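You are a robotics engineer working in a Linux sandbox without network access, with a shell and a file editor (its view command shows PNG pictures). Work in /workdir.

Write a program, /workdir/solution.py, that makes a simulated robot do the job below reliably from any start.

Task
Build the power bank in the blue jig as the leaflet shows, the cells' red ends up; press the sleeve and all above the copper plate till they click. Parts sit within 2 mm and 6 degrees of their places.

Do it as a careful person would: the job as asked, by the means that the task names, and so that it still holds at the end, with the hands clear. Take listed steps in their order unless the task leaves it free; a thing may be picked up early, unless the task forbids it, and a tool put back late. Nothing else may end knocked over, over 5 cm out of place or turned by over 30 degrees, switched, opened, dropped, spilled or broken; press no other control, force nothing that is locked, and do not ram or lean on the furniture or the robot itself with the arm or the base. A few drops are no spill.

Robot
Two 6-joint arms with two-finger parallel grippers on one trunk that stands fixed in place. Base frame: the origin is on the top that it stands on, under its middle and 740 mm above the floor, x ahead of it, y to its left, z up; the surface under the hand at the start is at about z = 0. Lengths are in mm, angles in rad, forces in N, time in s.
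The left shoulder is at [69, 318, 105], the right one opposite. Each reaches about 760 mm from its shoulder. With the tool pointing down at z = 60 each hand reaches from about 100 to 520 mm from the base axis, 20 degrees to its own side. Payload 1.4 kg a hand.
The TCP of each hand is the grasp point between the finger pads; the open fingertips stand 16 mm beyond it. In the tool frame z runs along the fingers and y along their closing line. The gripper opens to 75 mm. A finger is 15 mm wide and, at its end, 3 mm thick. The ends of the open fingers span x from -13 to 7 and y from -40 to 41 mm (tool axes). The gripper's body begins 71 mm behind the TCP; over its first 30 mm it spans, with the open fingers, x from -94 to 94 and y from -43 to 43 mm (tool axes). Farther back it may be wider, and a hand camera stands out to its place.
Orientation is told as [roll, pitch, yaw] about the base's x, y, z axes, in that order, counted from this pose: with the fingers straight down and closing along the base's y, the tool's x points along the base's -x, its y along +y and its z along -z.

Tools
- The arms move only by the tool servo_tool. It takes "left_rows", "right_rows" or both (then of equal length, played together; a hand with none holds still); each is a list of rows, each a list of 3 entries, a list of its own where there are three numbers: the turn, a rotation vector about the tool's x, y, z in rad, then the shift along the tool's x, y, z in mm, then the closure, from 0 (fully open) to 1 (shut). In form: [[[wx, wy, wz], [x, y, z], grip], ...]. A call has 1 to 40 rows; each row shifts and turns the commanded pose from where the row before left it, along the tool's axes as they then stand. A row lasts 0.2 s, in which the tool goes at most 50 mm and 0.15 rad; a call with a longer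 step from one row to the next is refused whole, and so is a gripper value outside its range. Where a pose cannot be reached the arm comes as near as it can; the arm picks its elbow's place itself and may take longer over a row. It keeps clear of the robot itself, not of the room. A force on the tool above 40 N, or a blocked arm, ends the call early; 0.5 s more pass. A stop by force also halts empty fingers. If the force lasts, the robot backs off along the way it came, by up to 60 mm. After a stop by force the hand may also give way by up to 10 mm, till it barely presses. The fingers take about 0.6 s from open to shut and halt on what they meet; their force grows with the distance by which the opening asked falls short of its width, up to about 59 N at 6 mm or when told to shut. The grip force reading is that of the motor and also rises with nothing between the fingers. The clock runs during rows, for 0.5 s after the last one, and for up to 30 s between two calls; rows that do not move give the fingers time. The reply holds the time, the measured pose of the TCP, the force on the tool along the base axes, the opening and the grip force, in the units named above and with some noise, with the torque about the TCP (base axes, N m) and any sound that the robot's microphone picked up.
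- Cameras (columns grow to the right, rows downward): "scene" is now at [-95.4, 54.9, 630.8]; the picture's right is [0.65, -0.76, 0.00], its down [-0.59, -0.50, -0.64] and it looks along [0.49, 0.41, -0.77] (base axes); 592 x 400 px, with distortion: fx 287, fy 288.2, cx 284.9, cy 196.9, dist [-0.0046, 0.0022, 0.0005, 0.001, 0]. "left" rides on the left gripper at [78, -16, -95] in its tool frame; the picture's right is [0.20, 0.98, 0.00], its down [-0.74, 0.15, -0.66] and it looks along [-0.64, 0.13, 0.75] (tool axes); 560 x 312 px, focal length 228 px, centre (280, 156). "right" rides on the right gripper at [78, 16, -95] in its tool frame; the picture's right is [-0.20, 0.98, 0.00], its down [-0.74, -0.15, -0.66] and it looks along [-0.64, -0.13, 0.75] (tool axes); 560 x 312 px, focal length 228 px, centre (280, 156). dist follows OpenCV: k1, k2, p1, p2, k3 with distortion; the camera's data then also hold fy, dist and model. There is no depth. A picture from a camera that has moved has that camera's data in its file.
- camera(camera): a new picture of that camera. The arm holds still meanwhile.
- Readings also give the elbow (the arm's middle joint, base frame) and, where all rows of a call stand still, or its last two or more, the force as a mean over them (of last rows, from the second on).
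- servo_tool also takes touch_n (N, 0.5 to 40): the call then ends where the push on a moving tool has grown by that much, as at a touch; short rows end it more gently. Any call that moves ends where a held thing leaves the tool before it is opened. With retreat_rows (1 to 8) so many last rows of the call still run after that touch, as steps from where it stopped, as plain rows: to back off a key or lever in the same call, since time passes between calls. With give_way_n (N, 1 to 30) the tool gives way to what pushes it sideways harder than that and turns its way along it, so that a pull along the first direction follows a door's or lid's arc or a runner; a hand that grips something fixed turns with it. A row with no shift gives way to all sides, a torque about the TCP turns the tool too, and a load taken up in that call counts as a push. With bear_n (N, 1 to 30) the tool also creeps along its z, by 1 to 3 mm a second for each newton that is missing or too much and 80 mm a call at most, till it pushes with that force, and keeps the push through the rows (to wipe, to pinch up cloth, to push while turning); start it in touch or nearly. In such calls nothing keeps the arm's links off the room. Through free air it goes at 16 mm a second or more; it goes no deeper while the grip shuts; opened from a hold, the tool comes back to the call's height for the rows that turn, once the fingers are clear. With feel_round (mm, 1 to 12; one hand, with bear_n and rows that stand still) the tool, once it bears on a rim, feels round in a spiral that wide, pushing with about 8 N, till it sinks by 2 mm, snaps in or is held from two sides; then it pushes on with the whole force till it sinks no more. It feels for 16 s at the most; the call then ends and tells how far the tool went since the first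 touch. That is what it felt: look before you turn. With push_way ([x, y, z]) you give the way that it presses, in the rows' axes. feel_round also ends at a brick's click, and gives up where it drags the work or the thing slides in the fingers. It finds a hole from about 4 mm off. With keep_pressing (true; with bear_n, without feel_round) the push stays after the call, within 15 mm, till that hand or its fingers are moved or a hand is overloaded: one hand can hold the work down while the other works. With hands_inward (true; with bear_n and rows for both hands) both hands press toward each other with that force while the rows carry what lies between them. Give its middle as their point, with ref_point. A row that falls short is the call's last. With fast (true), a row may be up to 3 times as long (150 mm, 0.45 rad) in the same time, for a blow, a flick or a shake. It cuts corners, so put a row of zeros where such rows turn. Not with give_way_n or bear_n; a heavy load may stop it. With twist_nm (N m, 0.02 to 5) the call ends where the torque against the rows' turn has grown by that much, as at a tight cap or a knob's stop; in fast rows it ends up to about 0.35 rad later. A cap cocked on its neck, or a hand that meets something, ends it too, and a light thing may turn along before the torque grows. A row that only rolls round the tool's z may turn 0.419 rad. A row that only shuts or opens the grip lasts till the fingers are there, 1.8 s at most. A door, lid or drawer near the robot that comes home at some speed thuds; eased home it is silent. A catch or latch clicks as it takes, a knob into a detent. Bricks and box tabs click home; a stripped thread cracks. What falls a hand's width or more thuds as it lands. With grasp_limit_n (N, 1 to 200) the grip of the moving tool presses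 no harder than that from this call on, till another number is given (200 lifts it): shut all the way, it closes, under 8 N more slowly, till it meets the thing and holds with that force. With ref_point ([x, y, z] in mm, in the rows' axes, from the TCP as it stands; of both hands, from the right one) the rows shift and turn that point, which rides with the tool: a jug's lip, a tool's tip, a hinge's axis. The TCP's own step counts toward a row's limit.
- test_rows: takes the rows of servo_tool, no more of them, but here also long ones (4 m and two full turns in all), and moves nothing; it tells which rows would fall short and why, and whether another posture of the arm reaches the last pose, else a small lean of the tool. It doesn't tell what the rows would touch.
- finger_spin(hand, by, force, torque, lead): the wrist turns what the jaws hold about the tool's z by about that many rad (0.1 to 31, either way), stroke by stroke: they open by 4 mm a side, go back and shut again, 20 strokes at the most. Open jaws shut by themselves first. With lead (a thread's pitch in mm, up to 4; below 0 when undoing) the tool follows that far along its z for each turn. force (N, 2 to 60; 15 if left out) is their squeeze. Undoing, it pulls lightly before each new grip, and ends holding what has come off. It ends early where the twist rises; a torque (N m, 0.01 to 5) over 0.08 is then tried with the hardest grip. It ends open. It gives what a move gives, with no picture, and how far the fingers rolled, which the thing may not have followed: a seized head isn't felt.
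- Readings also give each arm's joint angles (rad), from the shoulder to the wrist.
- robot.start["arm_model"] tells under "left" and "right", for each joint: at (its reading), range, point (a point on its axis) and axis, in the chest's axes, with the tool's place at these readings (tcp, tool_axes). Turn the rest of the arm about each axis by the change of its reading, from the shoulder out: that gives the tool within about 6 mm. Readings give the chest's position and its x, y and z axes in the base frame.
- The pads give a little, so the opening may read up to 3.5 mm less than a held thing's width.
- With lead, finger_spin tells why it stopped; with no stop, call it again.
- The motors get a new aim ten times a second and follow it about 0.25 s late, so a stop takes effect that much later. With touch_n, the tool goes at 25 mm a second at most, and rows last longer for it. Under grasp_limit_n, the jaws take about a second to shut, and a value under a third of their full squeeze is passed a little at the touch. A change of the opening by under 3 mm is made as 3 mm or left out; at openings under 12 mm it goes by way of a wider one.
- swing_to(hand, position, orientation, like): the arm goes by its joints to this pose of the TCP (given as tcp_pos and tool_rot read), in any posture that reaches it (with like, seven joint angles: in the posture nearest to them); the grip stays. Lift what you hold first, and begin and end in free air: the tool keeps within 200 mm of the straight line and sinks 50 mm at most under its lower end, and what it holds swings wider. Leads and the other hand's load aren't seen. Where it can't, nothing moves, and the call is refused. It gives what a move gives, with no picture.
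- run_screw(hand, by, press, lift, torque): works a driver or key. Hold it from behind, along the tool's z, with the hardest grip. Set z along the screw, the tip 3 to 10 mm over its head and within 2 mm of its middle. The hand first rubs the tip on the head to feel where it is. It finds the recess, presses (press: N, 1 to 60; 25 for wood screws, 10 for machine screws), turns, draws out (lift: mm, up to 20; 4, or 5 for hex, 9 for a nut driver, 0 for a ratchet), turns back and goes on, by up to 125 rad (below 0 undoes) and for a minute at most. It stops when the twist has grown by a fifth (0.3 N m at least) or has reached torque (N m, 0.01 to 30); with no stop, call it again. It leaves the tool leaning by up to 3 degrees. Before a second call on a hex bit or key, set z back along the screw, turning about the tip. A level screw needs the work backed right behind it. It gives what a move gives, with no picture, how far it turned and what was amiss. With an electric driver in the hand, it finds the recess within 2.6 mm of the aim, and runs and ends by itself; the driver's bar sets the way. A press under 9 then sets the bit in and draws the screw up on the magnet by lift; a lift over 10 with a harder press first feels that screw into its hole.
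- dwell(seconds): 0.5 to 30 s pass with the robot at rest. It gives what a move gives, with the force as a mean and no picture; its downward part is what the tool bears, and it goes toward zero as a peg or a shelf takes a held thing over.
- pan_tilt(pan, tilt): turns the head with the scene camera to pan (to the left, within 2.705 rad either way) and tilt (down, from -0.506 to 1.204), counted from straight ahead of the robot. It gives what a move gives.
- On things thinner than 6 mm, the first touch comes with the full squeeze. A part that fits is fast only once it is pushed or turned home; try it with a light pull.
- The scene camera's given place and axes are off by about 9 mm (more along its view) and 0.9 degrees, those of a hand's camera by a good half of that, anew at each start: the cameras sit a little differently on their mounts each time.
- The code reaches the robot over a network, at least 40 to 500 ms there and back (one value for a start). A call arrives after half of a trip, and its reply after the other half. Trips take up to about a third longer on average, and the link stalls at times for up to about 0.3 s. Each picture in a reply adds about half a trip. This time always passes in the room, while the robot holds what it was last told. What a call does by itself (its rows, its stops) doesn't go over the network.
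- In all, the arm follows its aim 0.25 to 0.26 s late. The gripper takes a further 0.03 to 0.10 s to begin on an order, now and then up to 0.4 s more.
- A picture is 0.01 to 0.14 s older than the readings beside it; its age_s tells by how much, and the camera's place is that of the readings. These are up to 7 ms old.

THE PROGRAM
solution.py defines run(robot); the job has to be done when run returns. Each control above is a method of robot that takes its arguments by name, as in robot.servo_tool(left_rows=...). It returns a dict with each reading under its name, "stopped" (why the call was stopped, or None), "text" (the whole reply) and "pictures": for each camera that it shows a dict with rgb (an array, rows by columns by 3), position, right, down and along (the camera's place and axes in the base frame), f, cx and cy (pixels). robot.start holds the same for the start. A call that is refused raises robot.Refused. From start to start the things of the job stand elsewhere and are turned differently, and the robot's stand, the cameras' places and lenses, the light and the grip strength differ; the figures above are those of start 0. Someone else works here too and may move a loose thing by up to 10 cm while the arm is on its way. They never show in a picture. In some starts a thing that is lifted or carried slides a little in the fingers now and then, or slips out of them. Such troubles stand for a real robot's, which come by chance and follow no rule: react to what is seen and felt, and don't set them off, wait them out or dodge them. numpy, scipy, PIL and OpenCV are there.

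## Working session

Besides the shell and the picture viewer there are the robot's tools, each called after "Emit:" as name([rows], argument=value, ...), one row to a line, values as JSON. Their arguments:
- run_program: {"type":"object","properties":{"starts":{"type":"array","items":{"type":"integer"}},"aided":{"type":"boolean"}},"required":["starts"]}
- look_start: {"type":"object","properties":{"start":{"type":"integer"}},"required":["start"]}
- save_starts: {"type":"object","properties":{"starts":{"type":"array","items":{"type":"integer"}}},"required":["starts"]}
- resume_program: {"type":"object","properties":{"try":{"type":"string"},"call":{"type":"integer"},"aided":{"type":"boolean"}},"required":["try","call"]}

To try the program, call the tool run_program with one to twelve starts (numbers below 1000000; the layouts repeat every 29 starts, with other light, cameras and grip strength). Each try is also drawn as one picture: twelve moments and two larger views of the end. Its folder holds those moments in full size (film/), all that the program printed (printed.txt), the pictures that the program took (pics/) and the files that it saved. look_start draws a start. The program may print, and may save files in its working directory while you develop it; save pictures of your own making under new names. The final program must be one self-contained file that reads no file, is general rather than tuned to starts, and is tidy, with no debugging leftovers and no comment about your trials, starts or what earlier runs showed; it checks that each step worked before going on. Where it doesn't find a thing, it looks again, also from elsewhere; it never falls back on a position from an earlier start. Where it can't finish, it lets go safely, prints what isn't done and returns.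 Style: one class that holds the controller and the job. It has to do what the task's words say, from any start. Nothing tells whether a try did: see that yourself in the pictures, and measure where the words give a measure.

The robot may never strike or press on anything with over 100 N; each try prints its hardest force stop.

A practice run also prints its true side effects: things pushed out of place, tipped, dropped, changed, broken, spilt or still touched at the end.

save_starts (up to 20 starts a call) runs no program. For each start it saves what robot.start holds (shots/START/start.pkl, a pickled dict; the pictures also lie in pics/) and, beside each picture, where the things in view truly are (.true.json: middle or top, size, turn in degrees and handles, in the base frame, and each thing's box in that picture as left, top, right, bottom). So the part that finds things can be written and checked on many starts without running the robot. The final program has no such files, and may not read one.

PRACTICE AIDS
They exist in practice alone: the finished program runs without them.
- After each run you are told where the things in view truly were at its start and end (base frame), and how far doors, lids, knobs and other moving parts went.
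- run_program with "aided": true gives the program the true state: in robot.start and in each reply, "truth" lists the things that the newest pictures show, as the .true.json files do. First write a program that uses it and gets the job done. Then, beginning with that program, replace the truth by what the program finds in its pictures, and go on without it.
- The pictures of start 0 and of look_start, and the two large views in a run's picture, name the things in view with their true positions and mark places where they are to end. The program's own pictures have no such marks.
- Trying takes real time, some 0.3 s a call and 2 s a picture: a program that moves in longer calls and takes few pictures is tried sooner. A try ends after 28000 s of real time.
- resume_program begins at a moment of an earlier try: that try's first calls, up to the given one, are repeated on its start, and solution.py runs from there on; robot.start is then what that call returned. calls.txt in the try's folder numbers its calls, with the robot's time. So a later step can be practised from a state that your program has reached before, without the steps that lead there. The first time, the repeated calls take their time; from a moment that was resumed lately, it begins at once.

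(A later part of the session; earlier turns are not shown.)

Emit:
run_program(starts=[201,202,203,204,205,206,207,208,209,210])

```text
start 201: the program ran to its end; ended at 1418 s after 745 calls; force stops 0; side effects: none; picture: runs/040_start201/film.png
truly, at the start (base frame, mm): bottom cap middle [482.0, 277.0, 5.0], turned -3.0 degrees; spring plate middle [231.0, -129.0, 18.0], turned -91.0 degrees; cell frame middle [362.0, 188.0, 38.0], turned -59.0 degrees; round cell middle [209.0, -18.0, 33.0], turned -13.0 degrees; round cell middle [315.0, 322.0, 33.0], turned -124.0 degrees; round cell middle [208.0, 20.0, 33.0], turned 111.0 degrees; round cell middle [361.0, 344.0, 33.0], turned -135.0 degrees; round cell middle [143.0, 234.0, 33.0], turned 44.0 degrees; round cell middle [148.0, 48.0, 33.0], turned -110.0 degrees; round cell middle [311.0, 37.0, 33.0], turned 26.0 degrees; round cell middle [184.0, 193.0, 33.0], turned -40.0 degrees; copper contact plate middle [309.0, -130.0, 21.0], turned -91.0 degrees; outer sleeve middle [453.0, 138.0, 33.0], turned -84.0 degrees; charging board middle [387.0, -131.0, 21.0], turned -91.0 degrees; charge indicator middle [120.0, -21.0, 6.0], turned -48.0 degrees; torch module middle [469.0, -181.0, 6.0], turned -52.0 degrees
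truly, at the end (base frame, mm): bottom cap middle [260.0, 10.0, 17.0], turned -90.0 degrees; copper contact plate middle [260.0, 9.0, 90.0], turned -91.0 degrees; outer sleeve middle [260.0, 10.0, 52.0], turned -90.0 degrees; charging board middle [260.0, 9.0, 97.0], turned -91.0 degrees; charge indicator middle [260.0, 34.0, 100.0], turned -63.0 degrees; torch module middle [267.0, 4.0, 100.0], turned -61.0 degrees; button cap middle [249.0, -2.0, 101.0], turned 157.0 degrees; top cap middle [260.0, 10.0, 94.0], turned -90.0 degrees; port cover middle [260.0, -21.0, 107.0], turned -90.0 degrees
The power bank is built.

start 202: the program ran to its end; ended at 1300 s after 612 calls; force stops 0; side effects: none; picture: runs/040_start202/film.png
truly, at the start (base frame, mm): bottom cap middle [349.0, 34.0, 5.0], turned -92.0 degrees; spring plate middle [205.0, -130.0, 18.0], turned -89.0 degrees; cell frame middle [356.0, 175.0, 38.0], turned -84.0 degrees; round cell middle [183.0, 20.0, 33.0], turned 54.0 degrees; round cell middle [363.0, 339.0, 33.0], turned 11.0 degrees; round cell middle [429.0, -124.0, 33.0], turned -117.0 degrees; round cell middle [95.0, 38.0, 33.0], turned -102.0 degrees; round cell middle [141.0, 220.0, 33.0], turned 123.0 degrees; round cell middle [366.0, 255.0, 33.0], turned -170.0 degrees; round cell middle [271.0, 335.0, 33.0], turned 57.0 degrees; round cell middle [433.0, 254.0, 33.0], turned -138.0 degrees; copper contact plate middle [283.0, -128.0, 21.0], turned -89.0 degrees; outer sleeve middle [453.0, 161.0, 33.0], turned -100.0 degrees; charging board middle [361.0, -127.0, 21.0], turned -89.0 degrees; charge indicator middle [435.0, -298.0, 6.0], turned -146.0 degrees; torch module middle [190.0, -35.0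, 6.0], turned -52.0 degrees
truly, at the end (base frame, mm): bottom cap middle [260.0, 10.0, 17.0], turned -90.0 degrees; cell frame middle [260.0, 10.0, 54.0], turned -90.0 degrees; round cell middle [250.0, -23.0, 52.0], turned 41.0 degrees; round cell middle [250.0, 42.0, 52.0], turned -50.0 degrees; round cell middle [250.0, 20.0, 52.0], turned 86.0 degrees; round cell middle [250.0, -1.0, 52.0], turned -10.0 degrees; copper contact plate middle [260.0, 9.0, 90.0], turned -91.0 degrees; outer sleeve middle [260.0, 10.0, 52.0], turned -90.0 degrees; charging board middle [260.0, 9.0, 97.0], turned -90.0 degrees; charge indicator middle [260.0, 34.0, 100.0], turned -93.0 degrees; torch module middle [268.0, 4.0, 100.0], turned -151.0 degrees; button cap middle [250.0, -2.0, 101.0], turned -179.0 degrees; top cap middle [260.0, 10.0, 94.0], turned -90.0 degrees; port cover middle [260.0, -21.0, 107.0], turned -91.0 degrees; rubber keymat middle [318.0, -368.0, 18.0], turned -90.0 degrees; front housing middle [240.0, -405.0, 20.0], turned -90.0 degrees
The power bank is built.

start 203: the program ran to its end; ended at 1213 s after 589 calls; force stops 0; side effects: none; picture: runs/040_start203/film.png
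truly, at the start (base frame, mm): bottom cap middle [365.0, 407.0, 5.0], turned -87.0 degrees; spring plate middle [271.0, 270.0, 18.0], turned -92.0 degrees; cell frame middle [366.0, 498.0, 38.0], turned 179.0 degrees; round cell middle [440.0, 686.0, 33.0], turned 8.0 degrees; round cell middle [390.0, 658.0, 33.0], turned -31.0 degrees; round cell middle [96.0, 573.0, 33.0], turned 85.0 degrees; round cell middle [151.0, 509.0, 33.0], turned -12.0 degrees; round cell middle [399.0, 610.0, 33.0], turned -20.0 degrees; round cell middle [347.0, 594.0, 33.0], turned 9.0 degrees; round cell middle [120.0, 746.0, 33.0], turned 31.0 degrees; copper contact plate middle [349.0, 267.0, 21.0], turned -92.0 degrees; outer sleeve middle [462.0, 578.0, 33.0], turned -82.0 degrees; charging board middle [427.0, 265.0, 21.0], turned -92.0 degrees; charge indicator middle [159.0, 454.0, 6.0], turned 107.0 degrees; torch module middle [491.0, 117.0, 6.0], turned -108.0 degrees; button cap middle [115.0, 164.0, 5.0], turned -119.0 degrees
truly, at the end (base frame, mm): bottom cap middle [260.0, 410.0, 17.0], turned -90.0 degrees; outer sleeve middle [260.0, 410.0, 52.0], turned -90.0 degrees; charging board middle [259.0, 410.0, 97.0], turned -90.0 degrees; charge indicator middle [260.0, 435.0, 100.0], turned 78.0 degrees; torch module middle [267.0, 405.0, 100.0], turned -15.0 degrees; button cap middle [249.0, 399.0, 101.0], turned -117.0 degrees; top cap middle [260.0, 410.0, 94.0], turned -90.0 degrees; port cover middle [260.0, 380.0, 107.0], turned -90.0 degrees
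The power bank is built.

start 204: the program ran to its end; ended at 1510 s after 832 calls; force stops 0; side effects: none; picture: runs/040_start204/film.png
truly, at the start (base frame, mm): bottom cap middle [353.0, 46.0, 5.0], turned -96.0 degrees; spring plate middle [240.0, -90.0, 18.0], turned -90.0 degrees; cell frame middle [433.0, 199.0, 38.0], turned 6.0 degrees; round cell middle [173.0, 80.0, 33.0], turned 153.0 degrees; round cell middle [349.0, 247.0, 33.0], turned 151.0 degrees; round cell middle [290.0, 422.0, 33.0], turned -51.0 degrees; round cell middle [220.0, 365.0, 33.0], turned -22.0 degrees; round cell middle [397.0, 139.0, 33.0], turned 124.0 degrees; round cell middle [112.0, 81.0, 33.0], turned 59.0 degrees; round cell middle [78.0, -91.0, 33.0], turned 164.0 degrees; round cell middle [181.0, 8.0, 33.0], turned 110.0 degrees; copper contact plate middle [318.0, -90.0, 21.0], turned -90.0 degrees; outer sleeve middle [441.0, 327.0, 33.0], turned -154.0 degrees; charging board middle [396.0, -90.0, 21.0], turned -90.0 degrees; charge indicator middle [473.0, -235.0, 6.0], turned -2.0 degrees; torch module middle [233.0, -224.0, 6.0], turned -1.0 degrees
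truly, at the end (base frame, mm): bottom cap middle [260.0, 60.0, 17.0], turned -90.0 degrees; copper contact plate middle [260.0, 60.0, 90.0], turned -90.0 degrees; outer sleeve middle [260.0, 60.0, 52.0], turned 90.0 degrees; charging board middle [260.0, 60.0, 97.0], turned -90.0 degrees; charge indicator middle [260.0, 85.0, 100.0], turned 48.0 degrees; torch module middle [268.0, 55.0, 100.0], turned 137.0 degrees; button cap middle [250.0, 49.0, 101.0], turned 47.0 degrees; top cap middle [260.0, 60.0, 94.0], turned -90.0 degrees; port cover middle [260.0, 29.0, 107.0], turned -90.0 degrees; rubber keymat middle [318.0, -318.0, 18.0], turned -90.0 degrees; front housing middle [240.0, -355.0, 20.0], turned -90.0 degrees
The power bank is built.

start 205: the program ran to its end; ended at 3096 s after 1118 calls; force stops 0; side effects: none; picture: runs/040_start205/film.png
truly, at the start (base frame, mm): bottom cap middle [337.0, 18.0, 5.0], turned -94.0 degrees; spring plate middle [242.0, -183.0, 18.0], turned -84.0 degrees; cell frame middle [357.0, 307.0, 38.0], turned 88.0 degrees; round cell middle [347.0, 193.0, 33.0], turned 12.0 degrees; round cell middle [139.0, -66.0, 33.0], turned -118.0 degrees; round cell middle [98.0, 138.0, 33.0], turned 143.0 degrees; round cell middle [167.0, 326.0, 33.0], turned -171.0 degrees; round cell middle [427.0, 268.0, 33.0], turned -83.0 degrees; round cell middle [390.0, 166.0, 33.0], turned -14.0 degrees; round cell middle [349.0, 147.0, 33.0], turned -80.0 degrees; round cell middle [190.0, -36.0, 33.0], turned 170.0 degrees; copper contact plate middle [319.0, -175.0, 21.0], turned -84.0 degrees; outer sleeve middle [460.0, 175.0, 33.0], turned -90.0 degrees; charging board middle [397.0, -167.0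, 21.0], turned -84.0 degrees; charge indicator middle [171.0, -191.0, 6.0], turned 48.0 degrees; button cap middle [465.0, -150.0, 5.0], turned -135.0 degrees
truly, at the end (base frame, mm): bottom cap middle [260.0, 10.0, 17.0], turned -90.0 degrees; copper contact plate middle [261.0, 11.0, 90.0], turned -90.0 degrees; outer sleeve middle [260.0, 10.0, 52.0], turned -90.0 degrees; charging board middle [261.0, 11.0, 97.0], turned -90.0 degrees; charge indicator middle [171.0, -191.0, 6.0], turned 48.0 degrees; torch module middle [330.0, -83.0, 6.0], turned -32.0 degrees; top cap middle [443.0, -18.0, 13.0], turned -98.0 degrees; port cover middle [134.0, -94.0, 4.0], turned -31.0 degrees
Not done: button, torch, indicator, top cap, port cover

start 206: the program ran to its end; ended at 1535 s after 692 calls; force stops 0; side effects: none; picture: runs/040_start206/film.png
truly, at the start (base frame, mm): bottom cap middle [304.0, -60.0, 5.0], turned -90.0 degrees; spring plate middle [191.0, -189.0, 18.0], turned -88.0 degrees; cell frame middle [-9.0, 150.0, 38.0], turned 40.0 degrees; round cell middle [97.0, -4.0, 33.0], turned -177.0 degrees; round cell middle [314.0, 45.0, 33.0], turned -66.0 degrees; round cell middle [106.0, 68.0, 33.0], turned -163.0 degrees; round cell middle [126.0, 154.0, 33.0], turned 96.0 degrees; round cell middle [376.0, 43.0, 33.0], turned -68.0 degrees; round cell middle [144.0, -51.0, 33.0], turned -164.0 degrees; round cell middle [325.0, 253.0, 33.0], turned -21.0 degrees; round cell middle [349.0, 326.0, 33.0], turned 39.0 degrees; copper contact plate middle [269.0, -187.0, 21.0], turned -88.0 degrees; outer sleeve middle [338.0, 142.0, 33.0], turned 134.0 degrees; charging board middle [347.0, -185.0, 21.0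], turned -88.0 degrees; charge indicator middle [75.0, -132.0, 6.0], turned -60.0 degrees; torch module middle [298.0, -346.0, 6.0], turned 93.0 degrees
truly, at the end (base frame, mm): bottom cap middle [210.0, -40.0, 17.0], turned -90.0 degrees; cell frame middle [210.0, -40.0, 54.0], turned 90.0 degrees; round cell middle [200.0, -8.0, 52.0], turned -97.0 degrees; round cell middle [200.0, -72.0, 52.0], turned -53.0 degrees; round cell middle [200.0, -29.0, 52.0], turned -53.0 degrees; round cell middle [221.0, -8.0, 52.0], turned -165.0 degrees; round cell middle [200.0, -51.0, 52.0], turned -75.0 degrees; copper contact plate middle [210.0, -40.0, 90.0], turned -91.0 degrees; outer sleeve middle [210.0, -40.0, 52.0], turned 90.0 degrees; charging board middle [210.0, -40.0, 97.0], turned -90.0 degrees; charge indicator middle [210.0, -15.0, 100.0], turned -65.0 degrees; torch module middle [218.0, -45.0, 100.0], turned 163.0 degrees; button cap middle [200.0, -51.0, 101.0], turned 171.0 degrees; top cap middle [210.0, -40.0, 94.0], turned -90.0 degrees; port cover middle [210.0, -70.0, 107.0], turned -91.0 degrees; rubber keymat middle [268.0, -418.0, 18.0], turned -90.0 degrees
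The power bank is built.

start 207: the program ran to its end; ended at 1409 s after 743 calls; force stops 0; side effects: none; picture: runs/040_start207/film.png
truly, at the start (base frame, mm): bottom cap middle [366.0, 184.0, 5.0], turned -91.0 degrees; spring plate middle [284.0, 25.0, 18.0], turned -90.0 degrees; cell frame middle [423.0, 524.0, 38.0], turned -81.0 degrees; round cell middle [287.0, 575.0, 33.0], turned 54.0 degrees; round cell middle [208.0, 187.0, 33.0], turned 108.0 degrees; round cell middle [490.0, 296.0, 33.0], turned 80.0 degrees; round cell middle [183.0, 296.0, 33.0], turned -56.0 degrees; round cell middle [131.0, 446.0, 33.0], turned -75.0 degrees; round cell middle [111.0, 147.0, 33.0], turned -24.0 degrees; round cell middle [4.0, 146.0, 9.0], turned 132.0 degrees; copper contact plate middle [362.0, 25.0, 21.0], turned -90.0 degrees; outer sleeve middle [450.0, 390.0, 33.0], turned 66.0 degrees; charging board middle [440.0, 25.0, 21.0], turned -90.0 degrees; charge indicator middle [316.0, 275.0, 6.0], turned 163.0 degrees; torch module middle [494.0, 145.0, 6.0], turned 167.0 degrees; button cap middle [151.0, -36.0, 5.0], turned 178.0 degrees
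truly, at the end (base frame, mm): bottom cap middle [260.0, 210.0, 17.0], turned 90.0 degrees; outer sleeve middle [260.0, 210.0, 52.0], turned -90.0 degrees; charge indicator middle [260.0, 235.0, 100.0], turned 157.0 degrees; torch module middle [268.0, 205.0, 100.0], turned -122.0 degrees; button cap middle [250.0, 199.0, 101.0], turned 94.0 degrees; top cap middle [260.0, 210.0, 94.0], turned -90.0 degrees; port cover middle [260.0, 180.0, 107.0], turned -90.0 degrees
The power bank is built.

start 208: the program ran to its end; ended at 1032 s after 545 calls; force stops 0; side effects: none; picture: runs/040_start208/film.png
truly, at the start (base frame, mm): bottom cap middle [347.0, 61.0, 5.0], turned -96.0 degrees; spring plate middle [252.0, -175.0, 18.0], turned -94.0 degrees; cell frame middle [146.0, -45.0, 38.0], turned 63.0 degrees; round cell middle [175.0, 241.0, 33.0], turned 179.0 degrees; round cell middle [337.0, 227.0, 33.0], turned -104.0 degrees; round cell middle [261.0, 88.0, 33.0], turned -86.0 degrees; round cell middle [335.0, 292.0, 33.0], turned 147.0 degrees; round cell middle [62.0, 105.0, 33.0], turned 31.0 degrees; round cell middle [135.0, 159.0, 33.0], turned 42.0 degrees; round cell middle [405.0, 265.0, 33.0], turned -35.0 degrees; round cell middle [197.0, 86.0, 33.0], turned 152.0 degrees; copper contact plate middle [329.0, -180.0, 21.0], turned -94.0 degrees; outer sleeve middle [427.0, 186.0, 33.0], turned -33.0 degrees; charging board middle [407.0, -185.0, 21.0], turned -94.0 degrees; charge indicator middle [75.0, -178.0, 6.0], turned 19.0 degrees; torch module middle [525.0, -196.0, 6.0], turned 123.0 degrees
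truly, at the end (base frame, mm): bottom cap middle [260.0, 10.0, 17.0], turned -90.0 degrees; cell frame middle [260.0, 9.0, 54.0], turned 90.0 degrees; round cell middle [249.0, -1.0, 52.0], turned -145.0 degrees; round cell middle [271.0, -1.0, 52.0], turned 167.0 degrees; round cell middle [271.0, 42.0, 52.0], turned -142.0 degrees; round cell middle [271.0, -22.0, 52.0], turned 64.0 degrees; round cell middle [250.0, 21.0, 52.0], turned -10.0 degrees; round cell middle [271.0, 21.0, 52.0], turned -6.0 degrees; round cell middle [249.0, -22.0, 52.0], turned -121.0 degrees; round cell middle [249.0, 42.0, 52.0], turned -165.0 degrees; copper contact plate middle [260.0, 9.0, 90.0], turned -91.0 degrees; outer sleeve middle [260.0, 10.0, 52.0], turned -90.0 degrees; charge indicator middle [260.0, 34.0, 100.0], turned 114.0 degrees; torch module middle [268.0, 4.0, 100.0], turned 148.0 degrees; button cap middle [250.0, -1.0, 101.0], turned 8.0 degrees; top cap middle [260.0, 10.0, 94.0], turned -90.0 degrees
The power bank is built.

start 209: the program ran to its end; ended at 1119 s after 649 calls; force stops 0; side effects: none; picture: runs/040_start209/film.png
truly, at the start (base frame, mm): bottom cap middle [353.0, 195.0, 5.0], turned -77.0 degrees; spring plate middle [184.0, 11.0, 18.0], turned -89.0 degrees; cell frame middle [279.0, 565.0, 38.0], turned -8.0 degrees; round cell middle [198.0, 182.0, 33.0], turned -170.0 degrees; round cell middle [429.0, 444.0, 33.0], turned 137.0 degrees; round cell middle [167.0, 416.0, 33.0], turned 107.0 degrees; round cell middle [101.0, 506.0, 33.0], turned -72.0 degrees; round cell middle [141.0, 181.0, 33.0], turned -84.0 degrees; round cell middle [339.0, 492.0, 33.0], turned -64.0 degrees; round cell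 middle [331.0, 415.0, 33.0], turned -159.0 degrees; round cell middle [381.0, 463.0, 33.0], turned -54.0 degrees; copper contact plate middle [262.0, 13.0, 21.0], turned -89.0 degrees; outer sleeve middle [415.0, 335.0, 33.0], turned -160.0 degrees; charging board middle [340.0, 14.0, 21.0], turned -89.0 degrees; charge indicator middle [347.0, 198.0, 9.0], turned 19.0 degrees; torch module middle [145.0, 321.0, 6.0], turned -62.0 degrees
truly, at the end (base frame, mm): bottom cap middle [260.0, 210.0, 17.0], turned -90.0 degrees; outer sleeve middle [260.0, 210.0, 52.0], turned 90.0 degrees; charge indicator middle [259.0, 235.0, 100.0], turned 8.0 degrees; torch module middle [267.0, 205.0, 100.0], turned -61.0 degrees; button cap middle [249.0, 199.0, 101.0], turned 3.0 degrees; top cap middle [260.0, 210.0, 94.0], turned -90.0 degrees; port cover middle [260.0, 179.0, 107.0], turned -90.0 degrees
The power bank is built.

start 210: the program ran to its end; ended at 1259 s after 690 calls; force stops 0; side effects: none; picture: runs/040_start210/film.png
truly, at the start (base frame, mm): bottom cap middle [310.0, -100.0, 5.0], turned -75.0 degrees; spring plate middle [190.0, -240.0, 18.0], turned -90.0 degrees; cell frame middle [392.0, 207.0, 38.0], turned -24.0 degrees; round cell middle [118.0, 64.0, 33.0], turned 69.0 degrees; round cell middle [109.0, 175.0, 33.0], turned 174.0 degrees; round cell middle [48.0, 158.0, 33.0], turned -50.0 degrees; round cell middle [125.0, 17.0, 33.0], turned -79.0 degrees; round cell middle [309.0, 129.0, 33.0], turned 132.0 degrees; round cell middle [247.0, 243.0, 33.0], turned -26.0 degrees; round cell middle [299.0, 1.0, 33.0], turned -126.0 degrees; round cell middle [82.0, -150.0, 33.0], turned -158.0 degrees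; copper contact plate middle [268.0, -240.0, 21.0], turned -90.0 degrees; outer sleeve middle [410.0, 75.0, 33.0], turned -90.0 degrees; charging board middle [346.0, -240.0, 21.0], turned -90.0 degrees; charge indicator middle [128.0, -98.0, 6.0], turned 33.0 degrees; torch module middle [72.0, -49.0, 6.0], turned 98.0 degrees
truly, at the end (base frame, mm): bottom cap middle [210.0, -90.0, 17.0], turned -90.0 degrees; cell frame middle [210.0, -90.0, 54.0], turned -90.0 degrees; copper contact plate middle [210.0, -91.0, 90.0], turned -90.0 degrees; outer sleeve middle [210.0, -90.0, 52.0], turned -90.0 degrees; charging board middle [210.0, -91.0, 97.0], turned -90.0 degrees; charge indicator middle [210.0, -66.0, 100.0], turned 2.0 degrees; torch module middle [218.0, -96.0, 100.0], turned -123.0 degrees; button cap middle [200.0, -101.0, 101.0], turned 8.0 degrees; top cap middle [210.0, -90.0, 94.0], turned -90.0 degrees; port cover middle [210.0, -120.0, 107.0], turned -90.0 degrees; circuit parts rest middle [268.0, -275.0, 8.0], turned -90.0 degrees
The power bank is built.
```

```bash
cd /workdir; python tools/sum.py $(ls runs | grep ^040) | sed -e 's/cell@[0-9]*: P[lr] r* *c0\.[0-9]* | //g' -e 's/rrrrr/R/g' -e 's/[a-z ]*@[0-9]*: P[a-z] [Rrp ]*\(snap p \)*c0\.[0-9]* | //g' | cut -c1-1100
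```

```text
040_start201 surveyed@70: ex20 |spring plate@163: SHIFT(cell) SHIFT(cell) SHIFT(cell) Pp rr c0.54 |cell@344: SHIFT(cell) GONE MISSED ex2 Pl r c0.63 |button@590: SHIFT(butt) Pr pppp AGAIN Rpppp AGAIN rpppp AGAIN SHIFT(butt) SHIFT(butt) Pl R snap p c0.74 |top cap@707: Pc MISSED SHIFT(top) Pc Rpp snap p c0.71 | port cover@744: Pc R c0.96 pp snap p c0.92 | end@745:  | cpu 158 wall 2445 rss 358 
040_start202 surveyed@109: ex35 |cell@339: ex1 Pr c0.57 |button@476: SHIFT(butt) Pl Rp snap p c0.82 |indicator@547: SHIFT(indi) GONE MISSED ex2 Pr Rp snap p c0.45 |port cover@611: Pc R c0.92 p snap p c0.93 | end@612:  | cpu 166 wall 2219 rss 357 
040_start203 surveyed@65: ex19 |board@403: Pl Rpppppppp AGAIN Rpp snap p c0.69 | button@455: SHIFT(butt) Pl Rp snap p c0.82 |port cover@588: Pc c0.97 p snap p c0.97 | end@589:  | cpu 118 wall 2192 rss 289 
040_start204 surveyed@59: ex14 |cell@386: Pl SLIP#268 LOST ex2 SHIFT(cell) Pl SLIP#301 LOST ex2 SHIFT(cell) GONE MISSED ex2 SHIFT(cell) RIVAL MISSED SHIFT(cell) SHIFT(cell) Pl c0.62 | sleeve@424: ex5 Pl Rppp snap p c0.38 |button@654: SHIFT(butt) Pr pppp AGAIN Rpppp AGAIN Rpppp AGAIN SHIFT(butt) SHIFT(butt) Pl R snap p c0.76 | torch@708: SHIFT(torc) Pl Rp snap p c0.74 |top cap@794: SHIFT(top) Pc Rpp snap p c0.74 | port cover@831: Pc R c0.93 pp snap p c0.9 | end@832:  | cpu 197 wall 2615 rss 314 
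040_start205 surveyed@63: ex16 |cell@174: Pl SLID c0.5 |end@1118: SHIFT(butt) GONE MISSED ex2 SHIFT(butt-none) SHIFT(port) SHIFT(butt-none) SHIFT(butt-none) ex2 SHIFT(butt-none) ex42 SHIFT(butt-none) ex3 SHIFT(butt-none) ex43 SHIFT(butt-none) ex3 Pr RIVAL MISSED SHIFT(butt-none) ex16 SHIFT(butt-none) ex42 SHIFT(butt-none) ex2 SHIFT(butt-none) ex42 SHIFT(butt-none) ex2 SHIFT(butt-none) ex43 SHIFT(butt-none) ex2 SHIFT(butt-none) ex42 SHIFT(butt-none) ex3 SHIFT(butt-none) ex41 SHIFT(butt-none) | cpu 996 wall 4240 rss 379 
040_start206 surveyed@59: ex13 |cell@285: ex1 Pr r c0.52 |button@564: SHIFT(butt) Pr RIVAL MISSED SHIFT(butt) Pr rrpppp AGAIN pppp AGAIN Rpppp AGAIN SHIFT(butt) SHIFT(butt) Pl R snap p c0.79 |port cover@691: Pc R c0.93 p snap p c0.92 | end@692:  | cpu 139 wall 2546 rss 305 
040_start207 surveyed@51: ex12 |cell@327: SHIFT(cell) RIVAL MISSED SHIFT(cell) SHIFT(cell) Pl r c0.6 |button@570: SHIFT(butt) Pl rpppp AGAIN pppp AGAIN Rpppp AGAIN SHIFT(butt) SHIFT(butt) Pl Rp snap p c0.83 |port cover@742: Pc R AGAIN R c0.9 ppp snap p c0.89 | end@743:  | cpu 145 wall 2453 rss 289 
040_start208 surveyed@62: ex16 |button@408: SHIFT(butt) Pr Rp snap p c0.8 |indicator@479: SHIFT(indi-none) Pr Rppp snap p c0.46 |port cover@544: Pc R c0.95 pp snap p c0.95 | end@545:  | cpu 139 wall 1980 rss 238 
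040_start209 surveyed@85: ex28 | bottom cap@132: SHIFT(indi) Pc r c0.43 |copper plate@400: Pp r AGAIN c0.64 |button@481: SHIFT(butt) Pl SLID rp snap p c0.73 |port cover@648: Pc r c0.76 pppppppppppppppp c0.82 Pc r c0.83 pp snap p c0.86 | end@649:  | cpu 150 wall 2005 rss 324 
040_start210 surveyed@90: ex28 |button@556: SHIFT(butt) Pr rpppp AGAIN pppp AGAIN Rpppp AGAIN SHIFT(butt) SHIFT(butt) Pr rrrp snap p c0.65 | torch@592: ex1 Pl Rp snap p c0.87 |port cover@689: Pc R c0.87 pp snap p c0.89 | end@690:  | cpu 149 wall 2252 rss 339 
```

```bash
cd /workdir && ls runs | tail -15 && grep -n -i "butt\|SHIFT\|GONE\|MISSED" runs/040_start205/log.txt | cut -c1-220 | head -80
```

```text
036_start199
036_start200
037_start179
038_start179
039_start179
040_start201
040_start202
040_start203
040_start204
040_start205
040_start206
040_start207
040_start208
040_start209
040_start210
34:  guess button []
61:  guess button []
80:  guess button []
100:  guess button [(0.09, array([452., -65.,   7.]), 0.1), (0.08, array([466., -59.,   3.]), 0.1)]
140:  guess button []
159:  guess button []
197:explore left 765.44 ['cell frame', 'cell', 'sleeve', 'copper plate', 'board', 'button', 'top cap', 'port cover'] [('cell', 0.49), ('copper plate', 0.37)]
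206:explore left 718.63 ['cell frame', 'cell', 'sleeve', 'copper plate', 'board', 'button', 'top cap', 'port cover'] [('copper plate', 0.37)]
222:  guess button []
224:explore left 660.58 ['cell frame', 'cell', 'sleeve', 'board', 'button', 'top cap', 'port cover'] [('top cap', 0.49), ('port cover', 0.3)]
238:  guess button []
239:  guess button [(0.82, array([ 463., -151.,   -0.]), 1.0), (0.81, array([ 462., -150.,   -2.]), 0.0)]
240:  NEW button 61 0.39 [ 464.01 -152.23    5.61] 1.0 []
242:explore left 604.96 ['cell frame', 'cell', 'sleeve', 'board', 'button', 'port cover'] [('port cover', 0.3), ('sleeve', 0.1), ('cell', 0.17), ('cell', 0.26), ('button', 0.39)]
257:  guess button []
258:  guess button []
259:  guess button []
261:explore left 541.53 ['cell frame', 'cell', 'sleeve', 'board', 'button', 'port cover'] [('port cover', 0.3), ('sleeve', 0.3), ('cell', 0.28), ('cell', 0.45), ('button', 0.39), ('cell', 0.17)]
281:  guess button []
282:  guess button []
284:explore left 505.68 ['cell frame', 'cell', 'sleeve', 'board', 'button', 'port cover'] [('port cover', 0.3), ('cell', 0.49), ('button', 0.39), ('cell', 0.46), ('sleeve', 0.4), ('cell frame', 0.43), ('cell', 0.19)]
302:explore right 490.76 ['cell', 'sleeve', 'board', 'button', 'port cover'] [('port cover', 0.3), ('button', 0.39), ('sleeve', 0.5), ('cell', 0.03), ('cell', 0.05)]
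304:  sight button 61 0.8 1.0 0.8 1.0 [ 5.28 -1.48  3.41  1.55]
388:[('jig', [261.0, 8.0, 7.0], 1.0), ('foot', [60.0, 300.0, 2.0], 1.0), ('foot', [60.0, -300.0, 2.0], 1.0), ('bottom cap', [339.0, 17.0, 5.0], 1.0), ('torch', [331.0, -85.0, 6.0], 1.0), ('spring plate', [243.0, -185.0, 
401:  sight button 61 0.0 0.8 0.0 0.0 [0. 0. 0. 0.]
439:  sight button 61 0.38 0.78 0.26 1.0 [ 1.4  -1.9  -5.84 -3.4 ]
443:  guess button [(0.82, array([ 475., -154.,    0.]), 0.0), (0.81, array([ 465., -144.,    1.]), -0.0)]
444:  NEW button 102 0.25 [ 469.06 -150.64    2.3 ] 0.0 [('button', 61)]
758:  sight button 102 0.74 1.0 0.74 1.0 [ 2.46  0.09  2.58 -2.59]
783:  sight button 102 0.83 1.0 0.83 1.0 [ 1.34 -0.81 -0.92 -1.21]
814:SHIFT button [ 470.21 -157.75    4.31] ('left', np.float64(15.917714226822849), array([150.  , 155.87,   1.42]), np.float64(0.9563047559630354), array([-0.74,  0.  , -0.67]))
819:  spot button 0.72 1.0 [-2.26 -2.58  1.57  0.24 -0.76 -0.32]
822:  spot button 0.0 1.0 [ 0.07  0.08  0.01 -0.03 -0.1   0.05]
823:  GONE button
824:  MISSED button 27.5
826:explore left 293.87 ['button'] []
830:  guess button [(0.58, array([ 447., -248.,   -1.]), -0.0), (0.56, array([ 443., -234.,    4.]), 0.0)]
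831:  NEW button 122 0.19 [ 444.54 -239.8     3.6 ] 0.0 []
832:  NEW button 123 0.22 [ 443.69 -239.58    4.52] 0.0 [('button', 122)]
834:explore right 229.3 ['button'] [('button', 0.22)]
837:  sight button 123 0.64 0.88 0.53 1.0 [ 1.87 -2.58  0.52  1.57]
838:  guess button [(0.65, array([ 448., -234.,   -0.]), -0.0), (0.64, array([ 448., -248.,   -0.]), 0.0)]
839:  NEW button 125 0.59 [ 445.61 -239.95    2.97] 0.0 [('button', 123)]
840:SHIFT button [ 446.01 -233.16    3.85] None
841:SHIFT port cover [ 405.27 -265.4    14.3 ] ('right', np.float64(15.252599796180048), array([135.  , -97.14,   0.  ]), np.float64(1.0), array([-0.  , -0.14, -0.99]))
844:  sight button 125 0.0 0.8 0.0 0.0 [0. 0. 0. 0.]
854:SHIFT button [ 445.94 -233.2     3.85] None
855:SHIFT button [ 445.94 -233.2     4.85] None
857:explore right 308.02 ['button'] []
861:  guess button [(0.64, array([ 444., -246.,    3.]), 0.1), (0.63, array([ 443., -246.,    3.]), 0.1)]
862:  NEW button 129 0.26 [ 443.93 -239.76    4.5 ] 0.0 []
864:explore right 236.22 ['button'] [('button', 0.26)]
868:  sight button 129 0.79 1.0 0.79 1.0 [-3.08 -0.35  0.14 -1.51]
869:SHIFT button [ 442.98 -246.5     4.85] None
871:explore right 325.09 ['button'] []
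874:  guess button [(0.87, array([ 446., -232.,    0.]), -0.1), (0.82, array([ 444., -245.,   -0.]), 0.1)]
876:explore right 236.59 ['button'] []
879:explore right 197.9 ['button'] []
881:explore right 169.74 ['button'] []
882:  guess button [(0.84, array([ 445., -249.,    0.]), 0.0), (0.84, array([ 445., -249.,   -0.]), 0.0)]
884:explore right 154.5 ['button'] []
887:  guess button []
889:explore left 140.44 ['button'] []
892:explore left 123.16 ['button'] []
896:explore left 111.57 ['button'] []
900:explore left 105.77 ['button'] []
902:explore left 95.56 ['button'] []
905:explore left 87.38 ['button'] []
910:explore left 85.0 ['button'] []
914:explore left 81.21 ['button'] []
917:explore left 77.89 ['button'] []
920:explore left 76.05 ['button'] []
923:explore left 74.38 ['button'] []
925:explore right 68.22 ['button'] []
931:explore right 66.43 ['button'] []
935:explore left 63.3 ['button'] []
938:explore right 61.33 ['button'] []
940:  guess button [(0.73, array([ 448., -246.,   -0.]), 0.0), (0.73, array([ 448., -233.,    0.]), 0.0)]
942:explore right 58.69 ['button'] []
945:explore right 57.94 ['button'] []
```

```bash
cd /workdir && wc -l src/*.py && cat dev/vis.py && cat tools/plan2.py
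```

```text
   108 src/00_head.py
   148 src/05_shapes.py
    23 src/08_class.py
   175 src/10_arms.py
   409 src/20_vision.py
   270 src/30_motion.py
   502 src/40_survey.py
   245 src/45_plan.py
   555 src/50_hands.py
   102 src/60_job.py
     3 src/90_run.py
  2540 total
import sys,pickle,numpy as np,cv2,glob,os,time
exec(''.join(open(f).read() for f in sorted(glob.glob('/workdir/src/[0-9]*.py'))))
np.set_printoptions(precision=2,suppress=True,linewidth=170)
I4=np.eye(4)
VERB=[0]
def _say(self,*a):
    if VERB[0]: print(*[round(float(x),2) if isinstance(x,(float,np.floating)) else x for x in a])
PowerBank.say=_say;PowerBank.show=lambda *a:None;PowerBank.mark=lambda s,t:None
def rundir(run): return glob.glob(f'/workdir/runs/{run}*')[0]
class _P(dict):
    def __getitem__(s,k): return cv2.imdecode(s['png'],1) if k=='rgb' and dict.get(s,'rgb') is None else dict.__getitem__(s,k)
def getlog(run):
    L=pickle.load(open(rundir(run)+'/log.pkl','rb'))
    for n,kw,r in L:
        if r.get('pictures'): r['pictures']={k:_P(p) for k,p in r['pictures'].items()}
    return L
def V(run=None,state=None):
    st=getlog(run)[0][2] if run else pickle.load(open('/workdir/shots/11/start.pkl','rb'))
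    if len(st.get('pictures') or {})<3: st=pickle.load(open('/workdir/shots/11/start.pkl','rb'))
    v=PowerBank(Record(start=st))
    if state:
        fs=sorted(glob.glob(rundir(run)+'/state_*.pkl'),key=lambda f:int(f.split('_')[-1][:-4]))
        v.__dict__.update(pickle.load(open(fs[-1] if state=='last' else rundir(run)+f'/state_{state}.pkl','rb')))
    return v
def loadviews(v,run,scene=False,only=None):
    L=getlog(run);last=L[0][2];out=[];k=0
    for n,kw,r in L:
        if 'clock' in r: last=r
        if n=='camera':
            k+=1
            if only and k not in only: continue
            for h,p in r['pictures'].items():
                if h=='scene' and not scene: continue
                w=v.view_of(h,p);w.name=f'{run[:3]}/{k}';w.k=k;w.truth=r.get('truth')
                if h!='scene':
                    arm=v.arms[h];w.joints=v.joints_for(arm,w.told@inverse(arm.mount));w.opening=last[h+'_opening'];v.place_view(w)
                out.append(w)
    return out
def overlay(v,view,fits,sc=3,pad=25,box=None,gam=.75,title='',dots=True,full=False):
    px=np.vstack(([] if full else [f.seen.pixels for f in fits if f.count]) or [np.array([[0,0],[599,399]])])
    lo=np.maximum(px.min(0)-pad,0).astype(int);hi=np.minimum(px.max(0)+pad,view.free.shape[::-1]).astype(int)
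    if box: sc=min(box[0]/(hi[0]-lo[0]),box[1]/(hi[1]-lo[1]))
    im=(255*np.clip(view.image[lo[1]:hi[1],lo[0]:hi[0]]/235,0,1)**gam).astype(np.uint8)[...,::-1]
    im=cv2.resize(im,None,fx=sc,fy=sc,interpolation=cv2.INTER_CUBIC)
    for f in fits:
        if not f.count or not dots: continue
        for p,w in zip(f.seen.pixels,f.pull):
            cv2.circle(im,tuple(np.rint(((p-lo+.5)*sc-.5)*16).astype(int)),14 if sc>1.6 else 6,(0,255,0) if w>.25 else (255,0,255),-1,cv2.LINE_AA,4)
    if view.camera!='scene': im=im[::-1,::-1].copy()
    cv2.putText(im,title,(3,12),0,.42,(0,255,255))
    return im
def tile(ims,cols,out='/workdir/view/a.png'):
    w=max(i.shape[1] for i in ims);h=max(i.shape[0] for i in ims)
    M=np.zeros((h*((len(ims)+cols-1)//cols),w*cols,3),np.uint8)
    for k,i in enumerate(ims): M[k//cols*h:k//cols*h+i.shape[0],k%cols*w:k%cols*w+i.shape[1]]=i
    cv2.imwrite(out,M)
def upgrade(v):
    for h,a in v.arms.items():
        if len(a.errors)==16: a.errors=np.r_[a.errors[:10],0,0,0,a.errors[10:]];a.slot=ERRORS*(h=='right')
    for s in v.sightings:
        for x in s.seen: x.trust=1
    v.calibrate(1);v.calibrate(1);v.calibrate(6);return v
"""plan2.py RUN name : plan for a part from the surveyed state of a run"""
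exec(open('/workdir/dev/vis.py').read())
import re
def desc(pl):
    if not pl: return None
    t=pl.grasp.tool;til=np.degrees(np.arctan2(t[0,2]+t[1,2],-t[2,2]))
    return f'{pl.arm.name[0]}{til:+.0f}:{pl.cost:.0f} to {pl.put.place[:3,3].round()} {pl.put.place[2,2]:.1f}'
for a in sys.argv[1:]:
    run,name=a.split(':');n=re.search(r'MARK (\d+) surveyed',open(rundir(run)+'/log.txt').read()).group(1)
    v=V(run,n);v.button_tried=False;v.dropped=set()
    for k in PARTS:
        if k==name: break
        for hole in (HOLES if k=='cell' else [(0,0,0)]):
            if v.loose(k): v.things.remove(v.loose(k)[0])
            v.stack.append(v.add(k,v.seat_of(k,hole),built=True))
    for th in v.loose(name):
        if name=='cell' and not v.lying(th): continue
        t0=time.time();p=v.plan_seating(th,v.seat_of(name,HOLES[0] if name=='cell' else (0,0,0)));s=None if p else v.plan_standing(th);t1=time.time();l=None if p or s else v.plan_laying(th)
        print(run,name,v.middle(th).round(),th.pose[:3,2].round(1),'seat',desc(p),'stand',desc(s),'lay',desc(l),'%.0fs %.0fs'%(t1-t0,time.time()-t1),flush=True)
```

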